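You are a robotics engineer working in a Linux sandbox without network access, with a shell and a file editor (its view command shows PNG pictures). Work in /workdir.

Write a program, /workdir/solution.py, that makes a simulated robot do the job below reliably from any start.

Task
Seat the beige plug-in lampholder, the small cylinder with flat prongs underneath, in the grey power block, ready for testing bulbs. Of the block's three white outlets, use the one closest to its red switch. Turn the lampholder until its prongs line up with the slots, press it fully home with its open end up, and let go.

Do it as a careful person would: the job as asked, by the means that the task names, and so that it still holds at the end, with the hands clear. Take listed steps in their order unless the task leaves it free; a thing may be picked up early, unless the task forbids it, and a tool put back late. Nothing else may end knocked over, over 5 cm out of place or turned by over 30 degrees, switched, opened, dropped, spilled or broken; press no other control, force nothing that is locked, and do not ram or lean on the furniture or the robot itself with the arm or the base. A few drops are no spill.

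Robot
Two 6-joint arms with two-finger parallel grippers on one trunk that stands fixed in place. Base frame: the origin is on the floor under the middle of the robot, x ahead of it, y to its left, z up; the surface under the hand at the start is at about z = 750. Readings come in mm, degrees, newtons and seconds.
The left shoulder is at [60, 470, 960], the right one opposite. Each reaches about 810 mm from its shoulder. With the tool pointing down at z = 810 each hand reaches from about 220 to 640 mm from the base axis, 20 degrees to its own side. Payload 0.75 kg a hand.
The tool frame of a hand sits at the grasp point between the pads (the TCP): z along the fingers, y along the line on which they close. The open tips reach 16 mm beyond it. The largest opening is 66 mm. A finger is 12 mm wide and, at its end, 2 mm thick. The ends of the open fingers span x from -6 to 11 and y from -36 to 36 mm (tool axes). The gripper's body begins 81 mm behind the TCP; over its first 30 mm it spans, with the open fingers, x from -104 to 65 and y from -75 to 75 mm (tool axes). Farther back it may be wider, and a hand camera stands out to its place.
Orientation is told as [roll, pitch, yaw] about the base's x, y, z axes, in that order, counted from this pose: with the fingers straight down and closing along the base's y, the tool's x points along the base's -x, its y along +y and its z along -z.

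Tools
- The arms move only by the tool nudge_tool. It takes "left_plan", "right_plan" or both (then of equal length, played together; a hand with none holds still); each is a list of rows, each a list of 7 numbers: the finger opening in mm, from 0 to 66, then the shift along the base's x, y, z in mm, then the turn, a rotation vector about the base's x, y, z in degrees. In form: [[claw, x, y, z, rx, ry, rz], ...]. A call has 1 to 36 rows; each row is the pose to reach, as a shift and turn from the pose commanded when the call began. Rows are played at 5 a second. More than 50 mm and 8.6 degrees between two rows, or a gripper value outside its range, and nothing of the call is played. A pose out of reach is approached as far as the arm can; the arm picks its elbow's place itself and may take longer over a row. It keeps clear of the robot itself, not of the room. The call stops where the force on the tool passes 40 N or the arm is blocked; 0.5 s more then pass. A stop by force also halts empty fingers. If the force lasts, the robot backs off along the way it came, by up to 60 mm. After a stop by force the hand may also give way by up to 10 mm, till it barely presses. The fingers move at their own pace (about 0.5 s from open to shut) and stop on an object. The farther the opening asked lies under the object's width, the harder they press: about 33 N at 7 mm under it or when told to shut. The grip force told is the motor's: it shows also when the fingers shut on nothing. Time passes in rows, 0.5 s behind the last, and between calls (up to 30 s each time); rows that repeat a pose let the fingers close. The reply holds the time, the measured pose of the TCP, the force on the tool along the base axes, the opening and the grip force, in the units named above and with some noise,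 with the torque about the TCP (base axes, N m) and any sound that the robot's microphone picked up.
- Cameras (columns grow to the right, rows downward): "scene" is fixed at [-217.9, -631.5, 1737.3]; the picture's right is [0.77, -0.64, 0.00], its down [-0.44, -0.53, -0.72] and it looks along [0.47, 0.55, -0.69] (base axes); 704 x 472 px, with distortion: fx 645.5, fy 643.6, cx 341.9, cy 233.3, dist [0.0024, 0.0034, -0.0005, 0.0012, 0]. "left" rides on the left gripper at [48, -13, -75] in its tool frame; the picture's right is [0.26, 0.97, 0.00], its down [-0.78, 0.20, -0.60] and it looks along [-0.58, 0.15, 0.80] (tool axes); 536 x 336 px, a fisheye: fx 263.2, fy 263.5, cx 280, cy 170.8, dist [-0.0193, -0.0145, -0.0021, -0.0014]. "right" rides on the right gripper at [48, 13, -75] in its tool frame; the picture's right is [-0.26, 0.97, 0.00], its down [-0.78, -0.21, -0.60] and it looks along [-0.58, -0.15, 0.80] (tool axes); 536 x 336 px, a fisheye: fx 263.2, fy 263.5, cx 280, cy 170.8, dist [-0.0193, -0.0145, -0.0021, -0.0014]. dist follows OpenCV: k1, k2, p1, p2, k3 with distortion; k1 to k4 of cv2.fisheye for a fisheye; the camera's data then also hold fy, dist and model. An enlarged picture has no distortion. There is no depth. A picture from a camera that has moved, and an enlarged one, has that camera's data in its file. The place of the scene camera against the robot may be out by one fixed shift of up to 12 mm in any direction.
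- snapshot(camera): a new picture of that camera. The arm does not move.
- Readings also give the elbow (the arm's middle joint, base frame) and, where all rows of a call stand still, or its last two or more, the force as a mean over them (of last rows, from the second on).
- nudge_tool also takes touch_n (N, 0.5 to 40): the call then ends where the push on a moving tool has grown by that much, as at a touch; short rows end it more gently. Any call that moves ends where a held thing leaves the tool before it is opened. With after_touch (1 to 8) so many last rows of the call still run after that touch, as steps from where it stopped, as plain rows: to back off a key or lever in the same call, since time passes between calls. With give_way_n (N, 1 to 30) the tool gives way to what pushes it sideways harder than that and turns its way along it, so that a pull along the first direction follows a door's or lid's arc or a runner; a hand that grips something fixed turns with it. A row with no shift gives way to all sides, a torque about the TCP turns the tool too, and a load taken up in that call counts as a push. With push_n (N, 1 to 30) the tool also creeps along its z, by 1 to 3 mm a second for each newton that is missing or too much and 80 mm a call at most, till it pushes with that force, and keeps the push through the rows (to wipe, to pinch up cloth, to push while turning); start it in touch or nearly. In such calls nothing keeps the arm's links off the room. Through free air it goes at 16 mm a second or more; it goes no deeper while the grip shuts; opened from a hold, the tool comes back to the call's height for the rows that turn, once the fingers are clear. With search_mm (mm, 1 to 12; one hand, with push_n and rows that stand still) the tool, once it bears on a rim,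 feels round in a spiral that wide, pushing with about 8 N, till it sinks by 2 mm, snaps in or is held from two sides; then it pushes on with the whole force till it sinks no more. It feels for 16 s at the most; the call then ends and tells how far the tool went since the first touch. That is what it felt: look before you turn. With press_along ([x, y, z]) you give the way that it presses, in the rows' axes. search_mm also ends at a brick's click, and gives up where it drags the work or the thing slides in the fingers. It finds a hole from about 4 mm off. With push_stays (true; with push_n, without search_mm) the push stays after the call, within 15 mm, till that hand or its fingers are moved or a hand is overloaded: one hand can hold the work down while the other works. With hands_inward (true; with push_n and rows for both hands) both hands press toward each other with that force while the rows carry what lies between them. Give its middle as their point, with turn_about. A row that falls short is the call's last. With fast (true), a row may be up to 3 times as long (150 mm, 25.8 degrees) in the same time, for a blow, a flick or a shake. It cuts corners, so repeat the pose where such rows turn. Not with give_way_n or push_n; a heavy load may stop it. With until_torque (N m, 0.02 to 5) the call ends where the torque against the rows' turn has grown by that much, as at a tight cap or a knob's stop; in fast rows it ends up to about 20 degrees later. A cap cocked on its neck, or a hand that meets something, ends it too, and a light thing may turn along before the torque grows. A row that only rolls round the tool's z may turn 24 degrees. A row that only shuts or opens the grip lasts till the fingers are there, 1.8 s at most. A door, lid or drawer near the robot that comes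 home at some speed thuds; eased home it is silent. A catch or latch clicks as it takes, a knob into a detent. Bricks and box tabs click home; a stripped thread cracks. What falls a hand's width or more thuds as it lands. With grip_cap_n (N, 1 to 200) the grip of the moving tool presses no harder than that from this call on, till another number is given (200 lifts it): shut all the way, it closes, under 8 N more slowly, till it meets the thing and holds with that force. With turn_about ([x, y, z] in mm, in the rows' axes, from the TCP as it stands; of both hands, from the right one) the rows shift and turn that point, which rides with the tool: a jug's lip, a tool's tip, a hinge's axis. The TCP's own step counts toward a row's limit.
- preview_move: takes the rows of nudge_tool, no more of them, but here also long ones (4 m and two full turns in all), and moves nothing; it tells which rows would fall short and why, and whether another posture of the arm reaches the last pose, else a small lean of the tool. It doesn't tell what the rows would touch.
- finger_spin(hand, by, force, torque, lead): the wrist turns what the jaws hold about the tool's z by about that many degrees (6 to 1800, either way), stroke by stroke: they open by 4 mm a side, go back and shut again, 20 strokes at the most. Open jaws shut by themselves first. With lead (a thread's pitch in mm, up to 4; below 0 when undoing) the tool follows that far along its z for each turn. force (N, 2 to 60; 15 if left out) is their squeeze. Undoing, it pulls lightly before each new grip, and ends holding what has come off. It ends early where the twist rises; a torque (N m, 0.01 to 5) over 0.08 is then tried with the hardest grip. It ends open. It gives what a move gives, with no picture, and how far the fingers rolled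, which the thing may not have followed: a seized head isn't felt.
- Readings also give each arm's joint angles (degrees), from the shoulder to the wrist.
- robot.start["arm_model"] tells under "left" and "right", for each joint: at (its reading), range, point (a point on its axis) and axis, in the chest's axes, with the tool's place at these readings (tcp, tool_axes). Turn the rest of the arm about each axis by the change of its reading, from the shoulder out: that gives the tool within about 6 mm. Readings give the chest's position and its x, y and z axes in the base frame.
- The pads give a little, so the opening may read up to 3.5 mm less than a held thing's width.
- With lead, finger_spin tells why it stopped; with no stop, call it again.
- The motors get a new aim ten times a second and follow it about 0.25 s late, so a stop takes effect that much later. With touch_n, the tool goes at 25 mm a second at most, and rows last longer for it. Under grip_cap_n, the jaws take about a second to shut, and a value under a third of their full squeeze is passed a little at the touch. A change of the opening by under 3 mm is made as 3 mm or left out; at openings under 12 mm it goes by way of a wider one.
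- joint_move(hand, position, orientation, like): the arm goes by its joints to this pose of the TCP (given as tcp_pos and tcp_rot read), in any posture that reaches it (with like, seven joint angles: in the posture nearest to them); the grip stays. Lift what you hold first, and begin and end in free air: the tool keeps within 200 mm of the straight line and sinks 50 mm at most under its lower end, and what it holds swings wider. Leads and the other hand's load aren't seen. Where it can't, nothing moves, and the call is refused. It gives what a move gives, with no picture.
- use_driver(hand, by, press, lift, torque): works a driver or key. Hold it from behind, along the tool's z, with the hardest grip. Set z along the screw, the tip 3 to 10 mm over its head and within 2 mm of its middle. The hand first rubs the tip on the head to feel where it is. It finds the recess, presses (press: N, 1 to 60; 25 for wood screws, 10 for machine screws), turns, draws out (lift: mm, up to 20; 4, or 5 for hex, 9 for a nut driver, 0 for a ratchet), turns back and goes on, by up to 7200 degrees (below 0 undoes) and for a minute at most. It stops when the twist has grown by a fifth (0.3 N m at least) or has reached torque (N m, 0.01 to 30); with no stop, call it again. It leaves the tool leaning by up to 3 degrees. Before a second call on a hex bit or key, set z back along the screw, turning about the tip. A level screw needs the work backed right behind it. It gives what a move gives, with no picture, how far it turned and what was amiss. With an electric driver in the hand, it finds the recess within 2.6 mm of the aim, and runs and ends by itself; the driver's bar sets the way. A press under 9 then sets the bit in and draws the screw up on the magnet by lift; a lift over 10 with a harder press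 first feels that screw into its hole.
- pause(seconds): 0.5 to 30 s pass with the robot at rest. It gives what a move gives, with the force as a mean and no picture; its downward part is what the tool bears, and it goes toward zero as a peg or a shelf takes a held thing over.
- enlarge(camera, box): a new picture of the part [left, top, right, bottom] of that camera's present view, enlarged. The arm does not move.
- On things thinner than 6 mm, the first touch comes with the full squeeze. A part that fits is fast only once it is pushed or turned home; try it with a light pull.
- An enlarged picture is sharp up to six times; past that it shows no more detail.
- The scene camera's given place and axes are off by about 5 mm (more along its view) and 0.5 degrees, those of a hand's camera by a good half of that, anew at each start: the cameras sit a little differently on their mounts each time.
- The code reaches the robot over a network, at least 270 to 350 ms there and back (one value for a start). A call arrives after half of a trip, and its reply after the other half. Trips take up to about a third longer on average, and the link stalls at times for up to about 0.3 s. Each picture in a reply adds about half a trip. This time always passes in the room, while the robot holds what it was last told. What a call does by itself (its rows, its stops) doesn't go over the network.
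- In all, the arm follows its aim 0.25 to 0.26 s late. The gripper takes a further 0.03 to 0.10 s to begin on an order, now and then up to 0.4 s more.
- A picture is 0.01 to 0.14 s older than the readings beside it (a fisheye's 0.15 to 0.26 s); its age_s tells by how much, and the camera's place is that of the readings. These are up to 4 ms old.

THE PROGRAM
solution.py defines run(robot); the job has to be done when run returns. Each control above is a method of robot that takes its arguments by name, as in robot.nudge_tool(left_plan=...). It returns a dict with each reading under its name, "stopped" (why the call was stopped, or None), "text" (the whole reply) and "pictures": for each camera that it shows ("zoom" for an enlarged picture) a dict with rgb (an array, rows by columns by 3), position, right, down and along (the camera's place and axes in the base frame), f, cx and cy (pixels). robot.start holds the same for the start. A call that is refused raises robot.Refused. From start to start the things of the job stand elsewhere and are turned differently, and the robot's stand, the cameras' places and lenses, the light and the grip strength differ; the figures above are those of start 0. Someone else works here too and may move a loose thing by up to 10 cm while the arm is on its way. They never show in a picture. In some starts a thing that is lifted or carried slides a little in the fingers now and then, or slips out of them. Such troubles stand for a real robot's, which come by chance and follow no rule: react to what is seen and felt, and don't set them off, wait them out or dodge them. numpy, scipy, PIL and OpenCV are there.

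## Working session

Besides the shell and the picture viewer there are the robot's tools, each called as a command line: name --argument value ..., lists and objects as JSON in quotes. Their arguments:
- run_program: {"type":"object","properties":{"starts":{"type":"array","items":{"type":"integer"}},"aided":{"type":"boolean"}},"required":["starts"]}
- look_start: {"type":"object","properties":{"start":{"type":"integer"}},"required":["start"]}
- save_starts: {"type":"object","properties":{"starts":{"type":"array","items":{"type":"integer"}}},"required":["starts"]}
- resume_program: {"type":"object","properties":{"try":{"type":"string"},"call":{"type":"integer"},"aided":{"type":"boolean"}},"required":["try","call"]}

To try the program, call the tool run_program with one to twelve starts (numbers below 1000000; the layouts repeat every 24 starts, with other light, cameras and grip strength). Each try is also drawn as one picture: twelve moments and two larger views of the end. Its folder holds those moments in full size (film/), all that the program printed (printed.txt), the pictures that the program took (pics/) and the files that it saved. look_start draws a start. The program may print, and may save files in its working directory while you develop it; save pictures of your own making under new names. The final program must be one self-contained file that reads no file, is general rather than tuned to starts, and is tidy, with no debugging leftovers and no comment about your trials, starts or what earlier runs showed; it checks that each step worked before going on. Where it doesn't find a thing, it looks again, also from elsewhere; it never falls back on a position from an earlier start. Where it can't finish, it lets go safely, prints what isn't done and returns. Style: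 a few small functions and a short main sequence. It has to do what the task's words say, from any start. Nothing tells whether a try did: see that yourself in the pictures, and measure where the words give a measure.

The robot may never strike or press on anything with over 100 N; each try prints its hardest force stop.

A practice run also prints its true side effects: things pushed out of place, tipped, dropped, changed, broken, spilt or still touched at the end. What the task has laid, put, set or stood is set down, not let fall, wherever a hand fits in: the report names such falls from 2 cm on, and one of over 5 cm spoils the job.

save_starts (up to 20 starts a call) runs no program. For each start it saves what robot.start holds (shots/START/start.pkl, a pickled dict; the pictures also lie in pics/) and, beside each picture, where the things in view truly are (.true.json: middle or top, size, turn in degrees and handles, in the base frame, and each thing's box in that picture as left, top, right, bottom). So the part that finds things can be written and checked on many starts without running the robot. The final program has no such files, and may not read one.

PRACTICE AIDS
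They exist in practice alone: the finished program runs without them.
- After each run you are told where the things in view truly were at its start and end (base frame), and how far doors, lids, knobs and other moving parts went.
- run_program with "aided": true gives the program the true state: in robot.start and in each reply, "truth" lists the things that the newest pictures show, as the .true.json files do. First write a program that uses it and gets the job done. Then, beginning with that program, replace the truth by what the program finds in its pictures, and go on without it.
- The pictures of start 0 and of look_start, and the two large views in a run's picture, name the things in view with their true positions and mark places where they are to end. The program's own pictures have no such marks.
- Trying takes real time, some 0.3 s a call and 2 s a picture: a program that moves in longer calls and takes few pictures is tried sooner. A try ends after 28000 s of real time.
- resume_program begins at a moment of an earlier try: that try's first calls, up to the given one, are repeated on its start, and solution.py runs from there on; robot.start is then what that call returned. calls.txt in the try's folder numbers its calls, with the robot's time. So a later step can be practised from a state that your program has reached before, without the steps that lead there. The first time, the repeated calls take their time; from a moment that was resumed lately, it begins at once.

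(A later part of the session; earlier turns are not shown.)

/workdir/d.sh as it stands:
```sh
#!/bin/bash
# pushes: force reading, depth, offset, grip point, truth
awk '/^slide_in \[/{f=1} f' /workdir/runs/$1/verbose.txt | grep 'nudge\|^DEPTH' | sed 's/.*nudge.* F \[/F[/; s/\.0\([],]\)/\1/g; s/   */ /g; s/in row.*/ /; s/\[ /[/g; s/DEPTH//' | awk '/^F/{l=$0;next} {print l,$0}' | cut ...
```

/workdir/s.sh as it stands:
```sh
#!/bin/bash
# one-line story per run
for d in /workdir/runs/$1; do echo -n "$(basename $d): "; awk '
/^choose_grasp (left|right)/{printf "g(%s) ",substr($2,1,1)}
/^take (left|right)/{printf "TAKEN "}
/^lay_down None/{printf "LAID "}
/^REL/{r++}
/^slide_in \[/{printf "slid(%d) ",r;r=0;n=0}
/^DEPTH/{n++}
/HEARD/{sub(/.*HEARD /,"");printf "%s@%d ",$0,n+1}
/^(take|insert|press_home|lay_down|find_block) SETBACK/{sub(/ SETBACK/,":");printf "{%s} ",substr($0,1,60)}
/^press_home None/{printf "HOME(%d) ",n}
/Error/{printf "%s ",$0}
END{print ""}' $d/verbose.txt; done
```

run_program --starts '[144,145,146,147,148,149,150,151]' --aided true

```text
start 144: the program ran to its end; ended at 108 s after 67 calls; force stops 0; side effects: none; picture: runs/062_start144/film.png
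truly, at the start (base frame, mm): plug-in lampholder middle [311.0, -73.0, 778.0], turned 176.0 degrees; right bench outlet middle [490.0, -95.0, 781.0], turned -90.0 degrees; dimmer knob middle [490.0, -263.0, 797.0], turned to 135.0 degrees (shut -135.0, open 135.0); power block switch middle [490.0, -192.0, 794.0], turned to -12.0 degrees (shut -12.0, open 12.0); pliers middle [433.0, -299.0, 758.0], turned 88.0 degrees; reset button middle [480.0, -134.0, 792.0], slid to -0.0 (shut 0.0, open 3.0); test button middle [500.0, -134.0, 792.0], slid to -0.0 (shut 0.0, open 3.0); insulating tape middle [500.0, -372.0, 759.0], turned -90.0 degrees; outlet tester middle [578.0, 109.0, 763.0], turned -107.0 degrees; cross screwdriver middle [595.0, -275.0, 765.0], turned -84.0 degrees; battery cap middle [575.0, 23.0, 759.0], turned 99.0 degrees; voltage pen middle [585.0, -50.0, 759.0], turned 99.0 degrees; sponge middle [600.0, -570.0, 816.0]; chrome cover plate middle [700.0, -130.0, 760.0], turned -90.0 degrees
truly, at the end (base frame, mm): plug-in lampholder middle [491.0, -95.0, 803.0], turned 89.0 degrees; right bench outlet middle [490.0, -95.0, 781.0], turned -90.0 degrees; reset button middle [480.0, -134.0, 792.0], slid to -0.0 (shut 0.0, open 3.0); test button middle [500.0, -134.0, 792.0], slid to -0.0 (shut 0.0, open 3.0); power block switch middle [490.0, -192.0, 794.0], turned to -12.0 degrees (shut -12.0, open 12.0); dimmer knob middle [490.0, -263.0, 797.0], turned to 135.0 degrees (shut -135.0, open 135.0); voltage pen button middle [588.0, -64.0, 770.0], slid to -0.0 (shut 0.0, open 2.0); voltage pen middle [585.0, -50.0, 759.0], turned 99.0 degrees; pliers middle [433.0, -299.0, 758.0], turned 88.0 degrees; cross screwdriver middle [595.0, -275.0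, 765.0], turned -84.0 degrees; battery cap middle [575.0, 23.0, 759.0], turned 99.0 degrees; insulating tape middle [500.0, -372.0, 759.0], turned -90.0 degrees; chrome cover plate middle [700.0, -130.0, 760.0], turned -90.0 degrees; outlet tester middle [578.0, 109.0, 763.0], turned -107.0 degrees; extension cord middle [442.0, 488.0, 754.0]; neutral cord tail middle [431.0, 535.0, 753.0]
truly, parts that move: dimmer knob turns from -135 (shut) to 135 (open) degrees: 135 at the start, 135 to 135 on the way, 135 at the end; power block switch turns from -12 (shut) to 12 (open) degrees: -12 at the start, -12 to -12 on the way, -12 at the end; reset button slides from 0 (shut) to 3 (open) mm: -0 at the start, -0 to -0 on the way, -0 at the end; test button slides from 0 (shut) to 3 (open) mm: -0 at the start, -0 to -0 on the way, -0 at the end; third lampholder turns from -2 (shut) to 2 (open) degrees: 0 at the start, 0 to 0 on the way, 0 at the end; fourth lampholder turns from -2 (shut) to 2 (open) degrees: 0 at the start, 0 to 0 on the way, 0 at the end; voltage pen button slides from 0 (shut) to 2 (open) mm: -0 at the start, -0 to -0 on the way, -0 at the end
The lampholder is plugged in.

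start 145: the program ran to its end; ended at 116 s after 70 calls; force stops 0; side effects: none; picture: runs/062_start145/film.png
truly, at the start (base frame, mm): plug-in lampholder middle [225.0, -52.0, 778.0], turned 27.0 degrees; right bench outlet middle [490.0, -45.0, 781.0], turned -90.0 degrees; reset button middle [480.0, -84.0, 792.0], slid to -0.0 (shut 0.0, open 3.0); power block switch middle [490.0, -142.0, 794.0], turned to -12.0 degrees (shut -12.0, open 12.0); test button middle [500.0, -84.0, 792.0], slid to -0.0 (shut 0.0, open 3.0); dimmer knob middle [490.0, -213.0, 797.0], turned to 135.0 degrees (shut -135.0, open 135.0); battery cap middle [575.0, 73.0, 759.0], turned 99.0 degrees; pliers middle [433.0, -249.0, 758.0], turned 88.0 degrees; outlet tester middle [578.0, 159.0, 763.0], turned -107.0 degrees; voltage pen middle [585.0, 0.0, 759.0], turned 99.0 degrees; insulating tape middle [500.0, -322.0, 759.0], turned -90.0 degrees; cross screwdriver middle [595.0, -225.0, 765.0], turned -84.0 degrees; fourth lampholder middle [529.0, 453.0, 767.0], turned to 0.0 degrees (shut -2.0, open 2.0)
truly, at the end (base frame, mm): plug-in lampholder middle [490.0, -45.0, 803.0], turned -90.0 degrees; right bench outlet middle [490.0, -45.0, 781.0], turned -90.0 degrees; reset button middle [480.0, -84.0, 792.0], slid to -0.0 (shut 0.0, open 3.0); test button middle [500.0, -84.0, 792.0], slid to -0.0 (shut 0.0, open 3.0); power block switch middle [490.0, -142.0, 794.0], turned to -12.0 degrees (shut -12.0, open 12.0); dimmer knob middle [490.0, -213.0, 797.0], turned to 135.0 degrees (shut -135.0, open 135.0); voltage pen button middle [588.0, -14.0, 770.0], slid to -0.0 (shut 0.0, open 2.0); voltage pen middle [585.0, 0.0, 759.0], turned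 99.0 degrees; pliers middle [433.0, -249.0, 758.0], turned 88.0 degrees; cross screwdriver middle [595.0, -225.0, 765.0], turned -84.0 degrees; battery cap middle [575.0, 73.0, 759.0], turned 99.0 degrees; insulating tape middle [500.0, -322.0, 759.0], turned -90.0 degrees; chrome cover plate middle [700.0, -80.0, 760.0], turned -90.0 degrees; outlet tester middle [578.0, 159.0, 763.0], turned -107.0 degrees; fourth lampholder middle [529.0, 453.0, 767.0], turned to 0.0 degrees (shut -2.0, open 2.0); extension cord middle [442.0, 538.0, 754.0]
truly, parts that move: reset button slides from 0 (shut) to 3 (open) mm: -0 at the start, -0 to -0 on the way, -0 at the end; power block switch turns from -12 (shut) to 12 (open) degrees: -12 at the start, -12 to -12 on the way, -12 at the end; test button slides from 0 (shut) to 3 (open) mm: -0 at the start, -0 to -0 on the way, -0 at the end; dimmer knob turns from -135 (shut) to 135 (open) degrees: 135 at the start, 135 to 135 on the way, 135 at the end; fourth lampholder turns from -2 (shut) to 2 (open) degrees: 0 at the start, 0 to 0 on the way, 0 at the end; voltage pen button slides from 0 (shut) to 2 (open) mm: -0 at the start, -0 to -0 on the way, -0 at the end
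The lampholder is plugged in.

start 146: the program ran to its end; ended at 117 s after 72 calls; force stops 0; side effects: none; picture: runs/062_start146/film.png
truly, at the start (base frame, mm): plug-in lampholder middle [229.0, 37.0, 778.0], turned 173.0 degrees; right bench outlet middle [540.0, -95.0, 781.0], turned -90.0 degrees; reset button middle [530.0, -134.0, 792.0], slid to -0.0 (shut 0.0, open 3.0); power block switch middle [540.0, -192.0, 794.0], turned to -12.0 degrees (shut -12.0, open 12.0); dimmer knob middle [540.0, -263.0, 797.0], turned to 135.0 degrees (shut -135.0, open 135.0); test button middle [550.0, -134.0, 792.0], slid to -0.0 (shut 0.0, open 3.0); pliers middle [483.0, -299.0, 758.0], turned 88.0 degrees; outlet tester middle [628.0, 109.0, 763.0], turned -107.0 degrees; battery cap middle [625.0, 23.0, 759.0], turned 99.0 degrees; insulating tape middle [550.0, -372.0, 759.0], turned -90.0 degrees; voltage pen button middle [638.0, -64.0, 770.0], slid to -0.0 (shut 0.0, open 2.0); fourth lampholder middle [579.0, 403.0, 767.0], turned to 0.0 degrees (shut -2.0, open 2.0); voltage pen middle [635.0, -50.0, 759.0], turned 99.0 degrees; cross screwdriver middle [645.0, -275.0, 765.0], turned -84.0 degrees
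truly, at the end (base frame, mm): plug-in lampholder middle [540.0, -95.0, 803.0], turned 89.0 degrees; right bench outlet middle [540.0, -95.0, 781.0], turned -90.0 degrees; reset button middle [530.0, -134.0, 792.0], slid to -0.0 (shut 0.0, open 3.0); power block switch middle [540.0, -192.0, 794.0], turned to -12.0 degrees (shut -12.0, open 12.0); test button middle [550.0, -134.0, 792.0], slid to -0.0 (shut 0.0, open 3.0); dimmer knob middle [540.0, -263.0, 797.0], turned to 135.0 degrees (shut -135.0, open 135.0); voltage pen button middle [638.0, -64.0, 770.0], slid to -0.0 (shut 0.0, open 2.0); pliers middle [483.0, -299.0, 758.0], turned 88.0 degrees; voltage pen middle [635.0, -50.0, 759.0], turned 99.0 degrees; cross screwdriver middle [645.0, -275.0, 765.0], turned -84.0 degrees; battery cap middle [625.0, 23.0, 759.0], turned 99.0 degrees; insulating tape middle [550.0, -372.0, 759.0], turned -90.0 degrees; chrome cover plate middle [750.0, -130.0, 760.0], turned -90.0 degrees; outlet tester middle [628.0, 109.0, 763.0], turned -107.0 degrees; extension cord middle [492.0, 488.0, 754.0]; fourth lampholder middle [579.0, 403.0, 767.0], turned to 0.0 degrees (shut -2.0, open 2.0)
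truly, parts that move: reset button slides from 0 (shut) to 3 (open) mm: -0 at the start, -0 to -0 on the way, -0 at the end; power block switch turns from -12 (shut) to 12 (open) degrees: -12 at the start, -12 to -12 on the way, -12 at the end; dimmer knob turns from -135 (shut) to 135 (open) degrees: 135 at the start, 135 to 135 on the way, 135 at the end; test button slides from 0 (shut) to 3 (open) mm: -0 at the start, -0 to -0 on the way, -0 at the end; voltage pen button slides from 0 (shut) to 2 (open) mm: -0 at the start, -0 to -0 on the way, -0 at the end; fourth lampholder turns from -2 (shut) to 2 (open) degrees: 0 at the start, 0 to 0 on the way, 0 at the end; third lampholder turns from -2 (shut) to 2 (open) degrees: 0 at the start, 0 to 0 on the way, 0 at the end
The lampholder is plugged in.

start 147: the program ran to its end; ended at 119 s after 75 calls; force stops 3, the hardest at 40 N; side effects: none; picture: runs/062_start147/film.png
truly, at the start (base frame, mm): plug-in lampholder middle [241.0, 167.0, 778.0], turned -149.0 degrees; right bench outlet middle [490.0, 5.0, 781.0], turned -90.0 degrees; reset button middle [480.0, -34.0, 792.0], slid to -0.0 (shut 0.0, open 3.0); power block switch middle [490.0, -92.0, 794.0], turned to -12.0 degrees (shut -12.0, open 12.0); test button middle [500.0, -34.0, 792.0], slid to -0.0 (shut 0.0, open 3.0); dimmer knob middle [490.0, -163.0, 797.0], turned to 135.0 degrees (shut -135.0, open 135.0); pliers middle [433.0, -199.0, 758.0], turned 88.0 degrees; insulating tape middle [500.0, -272.0, 759.0], turned -90.0 degrees; cross screwdriver middle [595.0, -175.0, 765.0], turned -84.0 degrees; voltage pen middle [585.0, 50.0, 759.0], turned 99.0 degrees; chrome cover plate middle [700.0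, -30.0, 760.0], turned -90.0 degrees; outlet tester middle [578.0, 209.0, 763.0], turned -107.0 degrees
truly, at the end (base frame, mm): plug-in lampholder middle [491.0, 5.0, 803.0], turned -90.0 degrees; right bench outlet middle [490.0, 5.0, 781.0], turned -90.0 degrees; reset button middle [480.0, -34.0, 792.0], slid to -0.0 (shut 0.0, open 3.0); test button middle [500.0, -34.0, 792.0], slid to -0.0 (shut 0.0, open 3.0); voltage pen button middle [588.0, 36.0, 770.0], slid to -0.0 (shut 0.0, open 2.0); voltage pen middle [585.0, 50.0, 759.0], turned 99.0 degrees; power block switch middle [490.0, -92.0, 794.0], turned to -12.0 degrees (shut -12.0, open 12.0); battery cap middle [575.0, 123.0, 759.0], turned 99.0 degrees; outlet tester middle [578.0, 209.0, 763.0], turned -107.0 degrees; dimmer knob middle [490.0, -163.0, 797.0], turned to 135.0 degrees (shut -135.0, open 135.0); chrome cover plate middle [700.0, -30.0, 760.0], turned -90.0 degrees; cross screwdriver middle [595.0, -175.0, 765.0], turned -84.0 degrees; pliers middle [433.0, -199.0, 758.0], turned 88.0 degrees; insulating tape middle [500.0, -272.0, 759.0], turned -90.0 degrees; sponge middle [600.0, -470.0, 816.0]; parts dish middle [840.0, 95.0, 771.0], turned -90.0 degrees
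truly, parts that move: reset button slides from 0 (shut) to 3 (open) mm: -0 at the start, -0 to -0 on the way, -0 at the end; power block switch turns from -12 (shut) to 12 (open) degrees: -12 at the start, -12 to -12 on the way, -12 at the end; test button slides from 0 (shut) to 3 (open) mm: -0 at the start, -0 to -0 on the way, -0 at the end; dimmer knob turns from -135 (shut) to 135 (open) degrees: 135 at the start, 135 to 135 on the way, 135 at the end; voltage pen button slides from 0 (shut) to 2 (open) mm: -0 at the start, -0 to -0 on the way, -0 at the end
The lampholder is plugged in.

start 148: the program ran to its end; ended at 124 s after 79 calls; force stops 0; side effects: none; picture: runs/062_start148/film.png
truly, at the start (base frame, mm): plug-in lampholder middle [348.0, 67.0, 778.0], turned 150.0 degrees; right bench outlet middle [490.0, -45.0, 781.0], turned -90.0 degrees; power block switch middle [490.0, -142.0, 794.0], turned to -12.0 degrees (shut -12.0, open 12.0); reset button middle [480.0, -84.0, 792.0], slid to -0.0 (shut 0.0, open 3.0); dimmer knob middle [490.0, -213.0, 797.0], turned to 135.0 degrees (shut -135.0, open 135.0); test button middle [500.0, -84.0, 792.0], slid to -0.0 (shut 0.0, open 3.0); pliers middle [433.0, -249.0, 758.0], turned 88.0 degrees; outlet tester middle [578.0, 159.0, 763.0], turned -107.0 degrees; battery cap middle [575.0, 73.0, 759.0], turned 99.0 degrees; insulating tape middle [500.0, -322.0, 759.0], turned -90.0 degrees; voltage pen middle [585.0, 0.0, 759.0], turned 99.0 degrees; voltage pen button middle [588.0, -14.0, 770.0], slid to -0.0 (shut 0.0, open 2.0); fourth lampholder middle [529.0, 453.0, 767.0], turned to 0.0 degrees (shut -2.0, open 2.0); cross screwdriver middle [595.0, -225.0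, 765.0], turned -84.0 degrees; extension cord middle [442.0, 538.0, 754.0]
truly, at the end (base frame, mm): plug-in lampholder middle [489.0, -45.0, 803.0], turned -91.0 degrees; right bench outlet middle [490.0, -45.0, 781.0], turned -90.0 degrees; reset button middle [480.0, -84.0, 792.0], slid to -0.0 (shut 0.0, open 3.0); test button middle [500.0, -84.0, 792.0], slid to -0.0 (shut 0.0, open 3.0); power block switch middle [490.0, -142.0, 794.0], turned to -12.0 degrees (shut -12.0, open 12.0); voltage pen button middle [588.0, -14.0, 770.0], slid to -0.0 (shut 0.0, open 2.0); voltage pen middle [585.0, 0.0, 759.0], turned 99.0 degrees; battery cap middle [575.0, 73.0, 759.0], turned 99.0 degrees; dimmer knob middle [490.0, -213.0, 797.0], turned to 135.0 degrees (shut -135.0, open 135.0); outlet tester middle [578.0, 159.0, 763.0], turned -107.0 degrees; pliers middle [433.0, -249.0, 758.0], turned 88.0 degrees; cross screwdriver middle [595.0, -225.0, 765.0], turned -84.0 degrees; insulating tape middle [500.0, -322.0, 759.0], turned -90.0 degrees; chrome cover plate middle [700.0, -80.0, 760.0], turned -90.0 degrees; sponge middle [600.0, -520.0, 816.0]; parts dish middle [840.0, 45.0, 771.0], turned -90.0 degrees
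truly, parts that move: power block switch turns from -12 (shut) to 12 (open) degrees: -12 at the start, -12 to -12 on the way, -12 at the end; reset button slides from 0 (shut) to 3 (open) mm: -0 at the start, -0 to -0 on the way, -0 at the end; dimmer knob turns from -135 (shut) to 135 (open) degrees: 135 at the start, 135 to 135 on the way, 135 at the end; test button slides from 0 (shut) to 3 (open) mm: -0 at the start, -0 to -0 on the way, -0 at the end; voltage pen button slides from 0 (shut) to 2 (open) mm: -0 at the start, -0 to -0 on the way, -0 at the end; fourth lampholder turns from -2 (shut) to 2 (open) degrees: 0 at the start, 0 to 0 on the way, 0 at the end
The lampholder is plugged in.

start 149: the program ran to its end; ended at 159 s after 97 calls; force stops 1, the hardest at 40 N; side effects: none; picture: runs/062_start149/film.png
truly, at the start (base frame, mm): plug-in lampholder middle [308.0, 123.0, 778.0], turned 27.0 degrees; right bench outlet middle [490.0, -45.0, 781.0], turned -90.0 degrees; reset button middle [480.0, -84.0, 792.0], slid to -0.0 (shut 0.0, open 3.0); power block switch middle [490.0, -142.0, 794.0], turned to -12.0 degrees (shut -12.0, open 12.0); test button middle [500.0, -84.0, 792.0], slid to -0.0 (shut 0.0, open 3.0); dimmer knob middle [490.0, -213.0, 797.0], turned to 135.0 degrees (shut -135.0, open 135.0); pliers middle [433.0, -249.0, 758.0], turned 88.0 degrees; outlet tester middle [578.0, 159.0, 763.0], turned -107.0 degrees; insulating tape middle [500.0, -322.0, 759.0], turned -90.0 degrees; voltage pen middle [585.0, 0.0, 759.0], turned 99.0 degrees; cross screwdriver middle [595.0, -225.0, 765.0], turned -84.0 degrees; battery cap middle [575.0, 73.0, 759.0], turned 99.0 degrees; fourth lampholder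 middle [529.0, 453.0, 767.0], turned to 0.0 degrees (shut -2.0, open 2.0); extension cord middle [442.0, 538.0, 754.0]; split cord end middle [438.0, 538.0, 752.0], turned -90.0 degrees; chrome cover plate middle [700.0, -80.0, 760.0], turned -90.0 degrees
truly, at the end (base frame, mm): plug-in lampholder middle [490.0, -45.0, 802.0], turned -93.0 degrees; right bench outlet middle [490.0, -45.0, 781.0], turned -90.0 degrees; reset button middle [480.0, -84.0, 792.0], slid to -0.0 (shut 0.0, open 3.0); test button middle [500.0, -84.0, 792.0], slid to -0.0 (shut 0.0, open 3.0); power block switch middle [490.0, -142.0, 794.0], turned to -12.0 degrees (shut -12.0, open 12.0); voltage pen button middle [588.0, -14.0, 770.0], slid to -0.0 (shut 0.0, open 2.0); voltage pen middle [585.0, 0.0, 759.0], turned 99.0 degrees; battery cap middle [575.0, 73.0, 759.0], turned 99.0 degrees; dimmer knob middle [490.0, -213.0, 797.0], turned to 135.0 degrees (shut -135.0, open 135.0); outlet tester middle [578.0, 159.0, 763.0], turned -107.0 degrees; pliers middle [433.0, -249.0, 758.0], turned 88.0 degrees; cross screwdriver middle [595.0, -225.0, 765.0], turned -84.0 degrees; chrome cover plate middle [700.0, -80.0, 760.0], turned -90.0 degrees; fourth lampholder middle [529.0, 453.0, 767.0], turned to 0.0 degrees (shut -2.0, open 2.0); insulating tape middle [500.0, -322.0, 759.0], turned -90.0 degrees; extension cord middle [442.0, 538.0, 754.0]
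truly, parts that move: reset button slides from 0 (shut) to 3 (open) mm: -0 at the start, -0 to -0 on the way, -0 at the end; power block switch turns from -12 (shut) to 12 (open) degrees: -12 at the start, -12 to -12 on the way, -12 at the end; test button slides from 0 (shut) to 3 (open) mm: -0 at the start, -0 to -0 on the way, -0 at the end; dimmer knob turns from -135 (shut) to 135 (open) degrees: 135 at the start, 135 to 135 on the way, 135 at the end; fourth lampholder turns from -2 (shut) to 2 (open) degrees: 0 at the start, 0 to 0 on the way, 0 at the end; third lampholder turns from -2 (shut) to 2 (open) degrees: 0 at the start, 0 to 0 on the way, 0 at the end; voltage pen button slides from 0 (shut) to 2 (open) mm: -0 at the start, -0 to -0 on the way, -0 at the end
The lampholder is plugged in.

start 150: the program ran to its end; ended at 115 s after 69 calls; force stops 0; side effects: none; picture: runs/062_start150/film.png
truly, at the start (base frame, mm): plug-in lampholder middle [273.0, -58.0, 778.0], turned 160.0 degrees; right bench outlet middle [490.0, 5.0, 781.0], turned -90.0 degrees; reset button middle [480.0, -34.0, 792.0], slid to -0.0 (shut 0.0, open 3.0); test button middle [500.0, -34.0, 792.0], slid to -0.0 (shut 0.0, open 3.0); power block switch middle [490.0, -92.0, 794.0], turned to -12.0 degrees (shut -12.0, open 12.0); dimmer knob middle [490.0, -163.0, 797.0], turned to 135.0 degrees (shut -135.0, open 135.0); pliers middle [433.0, -199.0, 758.0], turned 88.0 degrees; battery cap middle [575.0, 123.0, 759.0], turned 99.0 degrees; voltage pen button middle [588.0, 36.0, 770.0], slid to -0.0 (shut 0.0, open 2.0); voltage pen middle [585.0, 50.0, 759.0], turned 99.0 degrees; outlet tester middle [578.0, 209.0, 763.0], turned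 -107.0 degrees; insulating tape middle [500.0, -272.0, 759.0], turned -90.0 degrees
truly, at the end (base frame, mm): plug-in lampholder middle [489.0, 5.0, 803.0], turned 90.0 degrees; right bench outlet middle [490.0, 5.0, 781.0], turned -90.0 degrees; reset button middle [480.0, -34.0, 792.0], slid to -0.0 (shut 0.0, open 3.0); test button middle [500.0, -34.0, 792.0], slid to -0.0 (shut 0.0, open 3.0); power block switch middle [490.0, -92.0, 794.0], turned to -12.0 degrees (shut -12.0, open 12.0); dimmer knob middle [490.0, -163.0, 797.0], turned to 135.0 degrees (shut -135.0, open 135.0); voltage pen button middle [588.0, 36.0, 770.0], slid to -0.0 (shut 0.0, open 2.0); voltage pen middle [585.0, 50.0, 759.0], turned 99.0 degrees; cross screwdriver middle [595.0, -175.0, 765.0], turned -84.0 degrees; pliers middle [433.0, -199.0, 758.0], turned 88.0 degrees; battery cap middle [575.0, 123.0, 759.0], turned 99.0 degrees; chrome cover plate middle [700.0, -30.0, 760.0], turned -90.0 degrees; insulating tape middle [500.0, -272.0, 759.0], turned -90.0 degrees; outlet tester middle [578.0, 209.0, 763.0], turned -107.0 degrees; fourth lampholder middle [529.0, 503.0, 767.0], turned to 0.0 degrees (shut -2.0, open 2.0); extension cord middle [443.0, 588.0, 754.0]
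truly, parts that move: reset button slides from 0 (shut) to 3 (open) mm: -0 at the start, -0 to -0 on the way, -0 at the end; test button slides from 0 (shut) to 3 (open) mm: -0 at the start, -0 to -0 on the way, -0 at the end; power block switch turns from -12 (shut) to 12 (open) degrees: -12 at the start, -12 to -12 on the way, -12 at the end; dimmer knob turns from -135 (shut) to 135 (open) degrees: 135 at the start, 135 to 135 on the way, 135 at the end; voltage pen button slides from 0 (shut) to 2 (open) mm: -0 at the start, -0 to -0 on the way, -0 at the end; fourth lampholder turns from -2 (shut) to 2 (open) degrees: 0 at the start, 0 to 0 on the way, 0 at the end
The lampholder is plugged in.

start 151: the program ran to its end; ended at 112 s after 71 calls; force stops 1, the hardest at 40 N; side effects: none; picture: runs/062_start151/film.png
truly, at the start (base frame, mm): plug-in lampholder middle [335.0, -16.0, 778.0], turned 94.0 degrees; right bench outlet middle [540.0, -45.0, 781.0], turned -90.0 degrees; dimmer knob middle [540.0, -213.0, 797.0], turned to 135.0 degrees (shut -135.0, open 135.0); power block switch middle [540.0, -142.0, 794.0], turned to -12.0 degrees (shut -12.0, open 12.0); reset button middle [530.0, -84.0, 792.0], slid to -0.0 (shut 0.0, open 3.0); pliers middle [483.0, -249.0, 758.0], turned 88.0 degrees; test button middle [550.0, -84.0, 792.0], slid to -0.0 (shut 0.0, open 3.0); insulating tape middle [550.0, -322.0, 759.0], turned -90.0 degrees; cross screwdriver middle [645.0, -225.0, 765.0], turned -84.0 degrees; battery cap middle [625.0, 73.0, 759.0], turned 99.0 degrees; voltage pen middle [635.0, 0.0, 759.0], turned 99.0 degrees; outlet tester middle [628.0, 159.0, 763.0], turned -107.0 degrees
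truly, at the end (base frame, mm): plug-in lampholder middle [540.0, -45.0, 803.0], turned 93.0 degrees; right bench outlet middle [540.0, -45.0, 781.0], turned -90.0 degrees; reset button middle [530.0, -84.0, 792.0], slid to -0.0 (shut 0.0, open 3.0); test button middle [550.0, -84.0, 792.0], slid to -0.0 (shut 0.0, open 3.0); power block switch middle [540.0, -142.0, 794.0], turned to -12.0 degrees (shut -12.0, open 12.0); dimmer knob middle [540.0, -213.0, 797.0], turned to 135.0 degrees (shut -135.0, open 135.0); voltage pen button middle [638.0, -14.0, 770.0], slid to -0.0 (shut 0.0, open 2.0); voltage pen middle [635.0, 0.0, 759.0], turned 99.0 degrees; cross screwdriver middle [645.0, -225.0, 765.0], turned -84.0 degrees; pliers middle [483.0, -249.0, 758.0], turned 88.0 degrees; battery cap middle [625.0, 73.0, 759.0], turned 99.0 degrees; chrome cover plate middle [750.0, -80.0, 760.0], turned -90.0 degrees; insulating tape middle [550.0, -322.0, 759.0], turned -90.0 degrees; outlet tester middle [628.0, 159.0, 763.0], turned -107.0 degrees; fourth lampholder middle [579.0, 453.0, 767.0], turned to 0.0 degrees (shut -2.0, open 2.0); extension cord middle [492.0, 538.0, 754.0]
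truly, parts that move: dimmer knob turns from -135 (shut) to 135 (open) degrees: 135 at the start, 135 to 135 on the way, 135 at the end; power block switch turns from -12 (shut) to 12 (open) degrees: -12 at the start, -12 to -12 on the way, -12 at the end; reset button slides from 0 (shut) to 3 (open) mm: -0 at the start, -0 to -0 on the way, -0 at the end; test button slides from 0 (shut) to 3 (open) mm: -0 at the start, -0 to -0 on the way, -0 at the end; fourth lampholder turns from -2 (shut) to 2 (open) degrees: 0 at the start, 0 to 0 on the way, 0 at the end; voltage pen button slides from 0 (shut) to 2 (open) mm: -0 at the start, -0 to -0 on the way, -0 at the end
The lampholder is plugged in.
```

```bash
cd /workdir && ./s.sh '062*'
```

```text
062_start144: g(r) g(r) TAKEN slid(3) snap@9 HOME(12) 
062_start145: g(r) g(r) TAKEN slid(3) snap@9 HOME(12) 
062_start146: g(l) g(r) TAKEN slid(3) snap@10 HOME(12) 
062_start147: g(l) g(l) TAKEN slid(3) snap@9 HOME(14) 
062_start148: g(l) g(l) g(l) TAKEN slid(3) snap@10 HOME(12) 
062_start149: g(l) g(r) TAKEN slid(3) snap@8 HOME(17) 
062_start150: g(r) g(r) TAKEN slid(3) snap@11 HOME(13) 
062_start151: g(r) g(r) TAKEN slid(3) snap@10 HOME(13) 
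```

```bash
cd /workdir && for d in 062_start147 062_start149; do echo $d; ./d.sh $d | tail -n +6 | cut -c1-120; done
```

```text
062_start147
F[-7.6, 0.9, 23.4] w 33.5   10.7 off [-0.9 0.1] grip [-2.8 -1.3 3.1] ([490, 4, 807], -91, 2)
F[-7.4, -1.4, 25.9] w 33.5   10.9 off [-1. 0.1] grip [-2.4 -1.1 3.5] ([490, 4, 807], -91, 2)
F[-9.4, -3.6, 26.3] w 33.5   11.8 off [0.4 -0.2] grip [-2.9 -1.2 3.6] ([490, 4, 807], -90, 2)
F[-0.3, -11.8, 25.5] w 33.5 HEARD snap  14.7 off [-1.2 2.4] grip [-2.1 -1.2 3. ] ([490, 6, 803], -91, 2)
F[-1.5, 0.4, 1.3] w 33.5 stopped    15.1 off [-0.6 1.9] grip [-2.4 -1.1 3.4] ([490, 5, 803], -91, 2)
F[-16, 10.1, 35.2] w 33.5   15.1 off [-0.9 1.4] grip [-2.4 -1. 3. ] ([490, 5, 803], -91, 1)
F[0, 0.4, 0.7] w 33.5 stopped    15.2 off [-0.7 1.1] grip [-2.5 -1. 3.2] ([490, 5, 803], -91, 1)
F[-5.4, 5.2, 1.1] w 33.5 stopped    15.2 off [-0.2 0.7] grip [-3.1 -0.3 3.1] ([491, 5, 803], -90, 1)
F[13.8, -11.9, -8.2] w 48.4   15.9 off [0.9 -1.2] grip [2.7 -2.3 43.3] ([491, 5, 803], -90, 1)
062_start149
F[1, -8.9, 23.3] w 34.5   11.2 off [2.1 -0.5] grip [-6.4 -0.2 2.9] ([492, -46, 807], -91, 5)
F[15.4, 12.4, 22.6] w 34.2   13.8 off [-4.4 2.4] grip [-8.1 -0.7 0.2] ([488, -44, 805], -91, 6)
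F[-1.2, 20.2, 23.6] w 34.2 HEARD snap  14.6 off [1.2 -0.8] grip [-11.2 -0.4 -0. ] ([492, -46, 804], -93, 4)
F[14.9, 27.2, -9.1] w 49.0   14.2 off [1.1 -0.9] grip [-7.6 -1.8 41.8] ([491, -46, 804], -93, 4)
F[-1.8, 0.8, 12.2] w 13.9   14.8 off [2.4 -0.3] grip [16.8 -1.2 19.6] ([491, -45, 804], -92, 3)
F[10, 18.6, 14.6] w 13.9   15.6 off [0. 0.8] grip [15.8 -0.9 20. ] ([490, -45, 803], -92, 1)
F[1.5, 7.1, 17.4] w 13.9   15.8 off [-0.4 0.8] grip [15.6 -1.4 20.4] ([490, -45, 803], -92, 1)
F[-3.1, 4.5, 20] w 13.6   15.8 off [0.8 -0.4] grip [15.9 -1.1 19.5] ([491, -45, 803], -93, 1)
F[1, 9.4, 24.2] w 13.6   15.9 off [0.7 -0.2] grip [15.9 -1. 19.6] ([490, -45, 803], -93, 1)
F[-5.8, -11.8, -0.7] w 13.3 stopped    16.4 off [0. 0.2] grip [15.6 -0.7 20.2] ([490, -45, 802], -93, 0)
F[0.3, 6.4, 31.7] w 13.9   16.5 off [-0.1 0.3] grip [16. -0.8 19.9] ([490, -45, 802], -93, 0)
F[2.2, 5.1, 4.3] w 49.0   15.9 off [-1. 0.6] grip [1.6 3.3 39.1] ([490, -45, 802], -93, 0)
```

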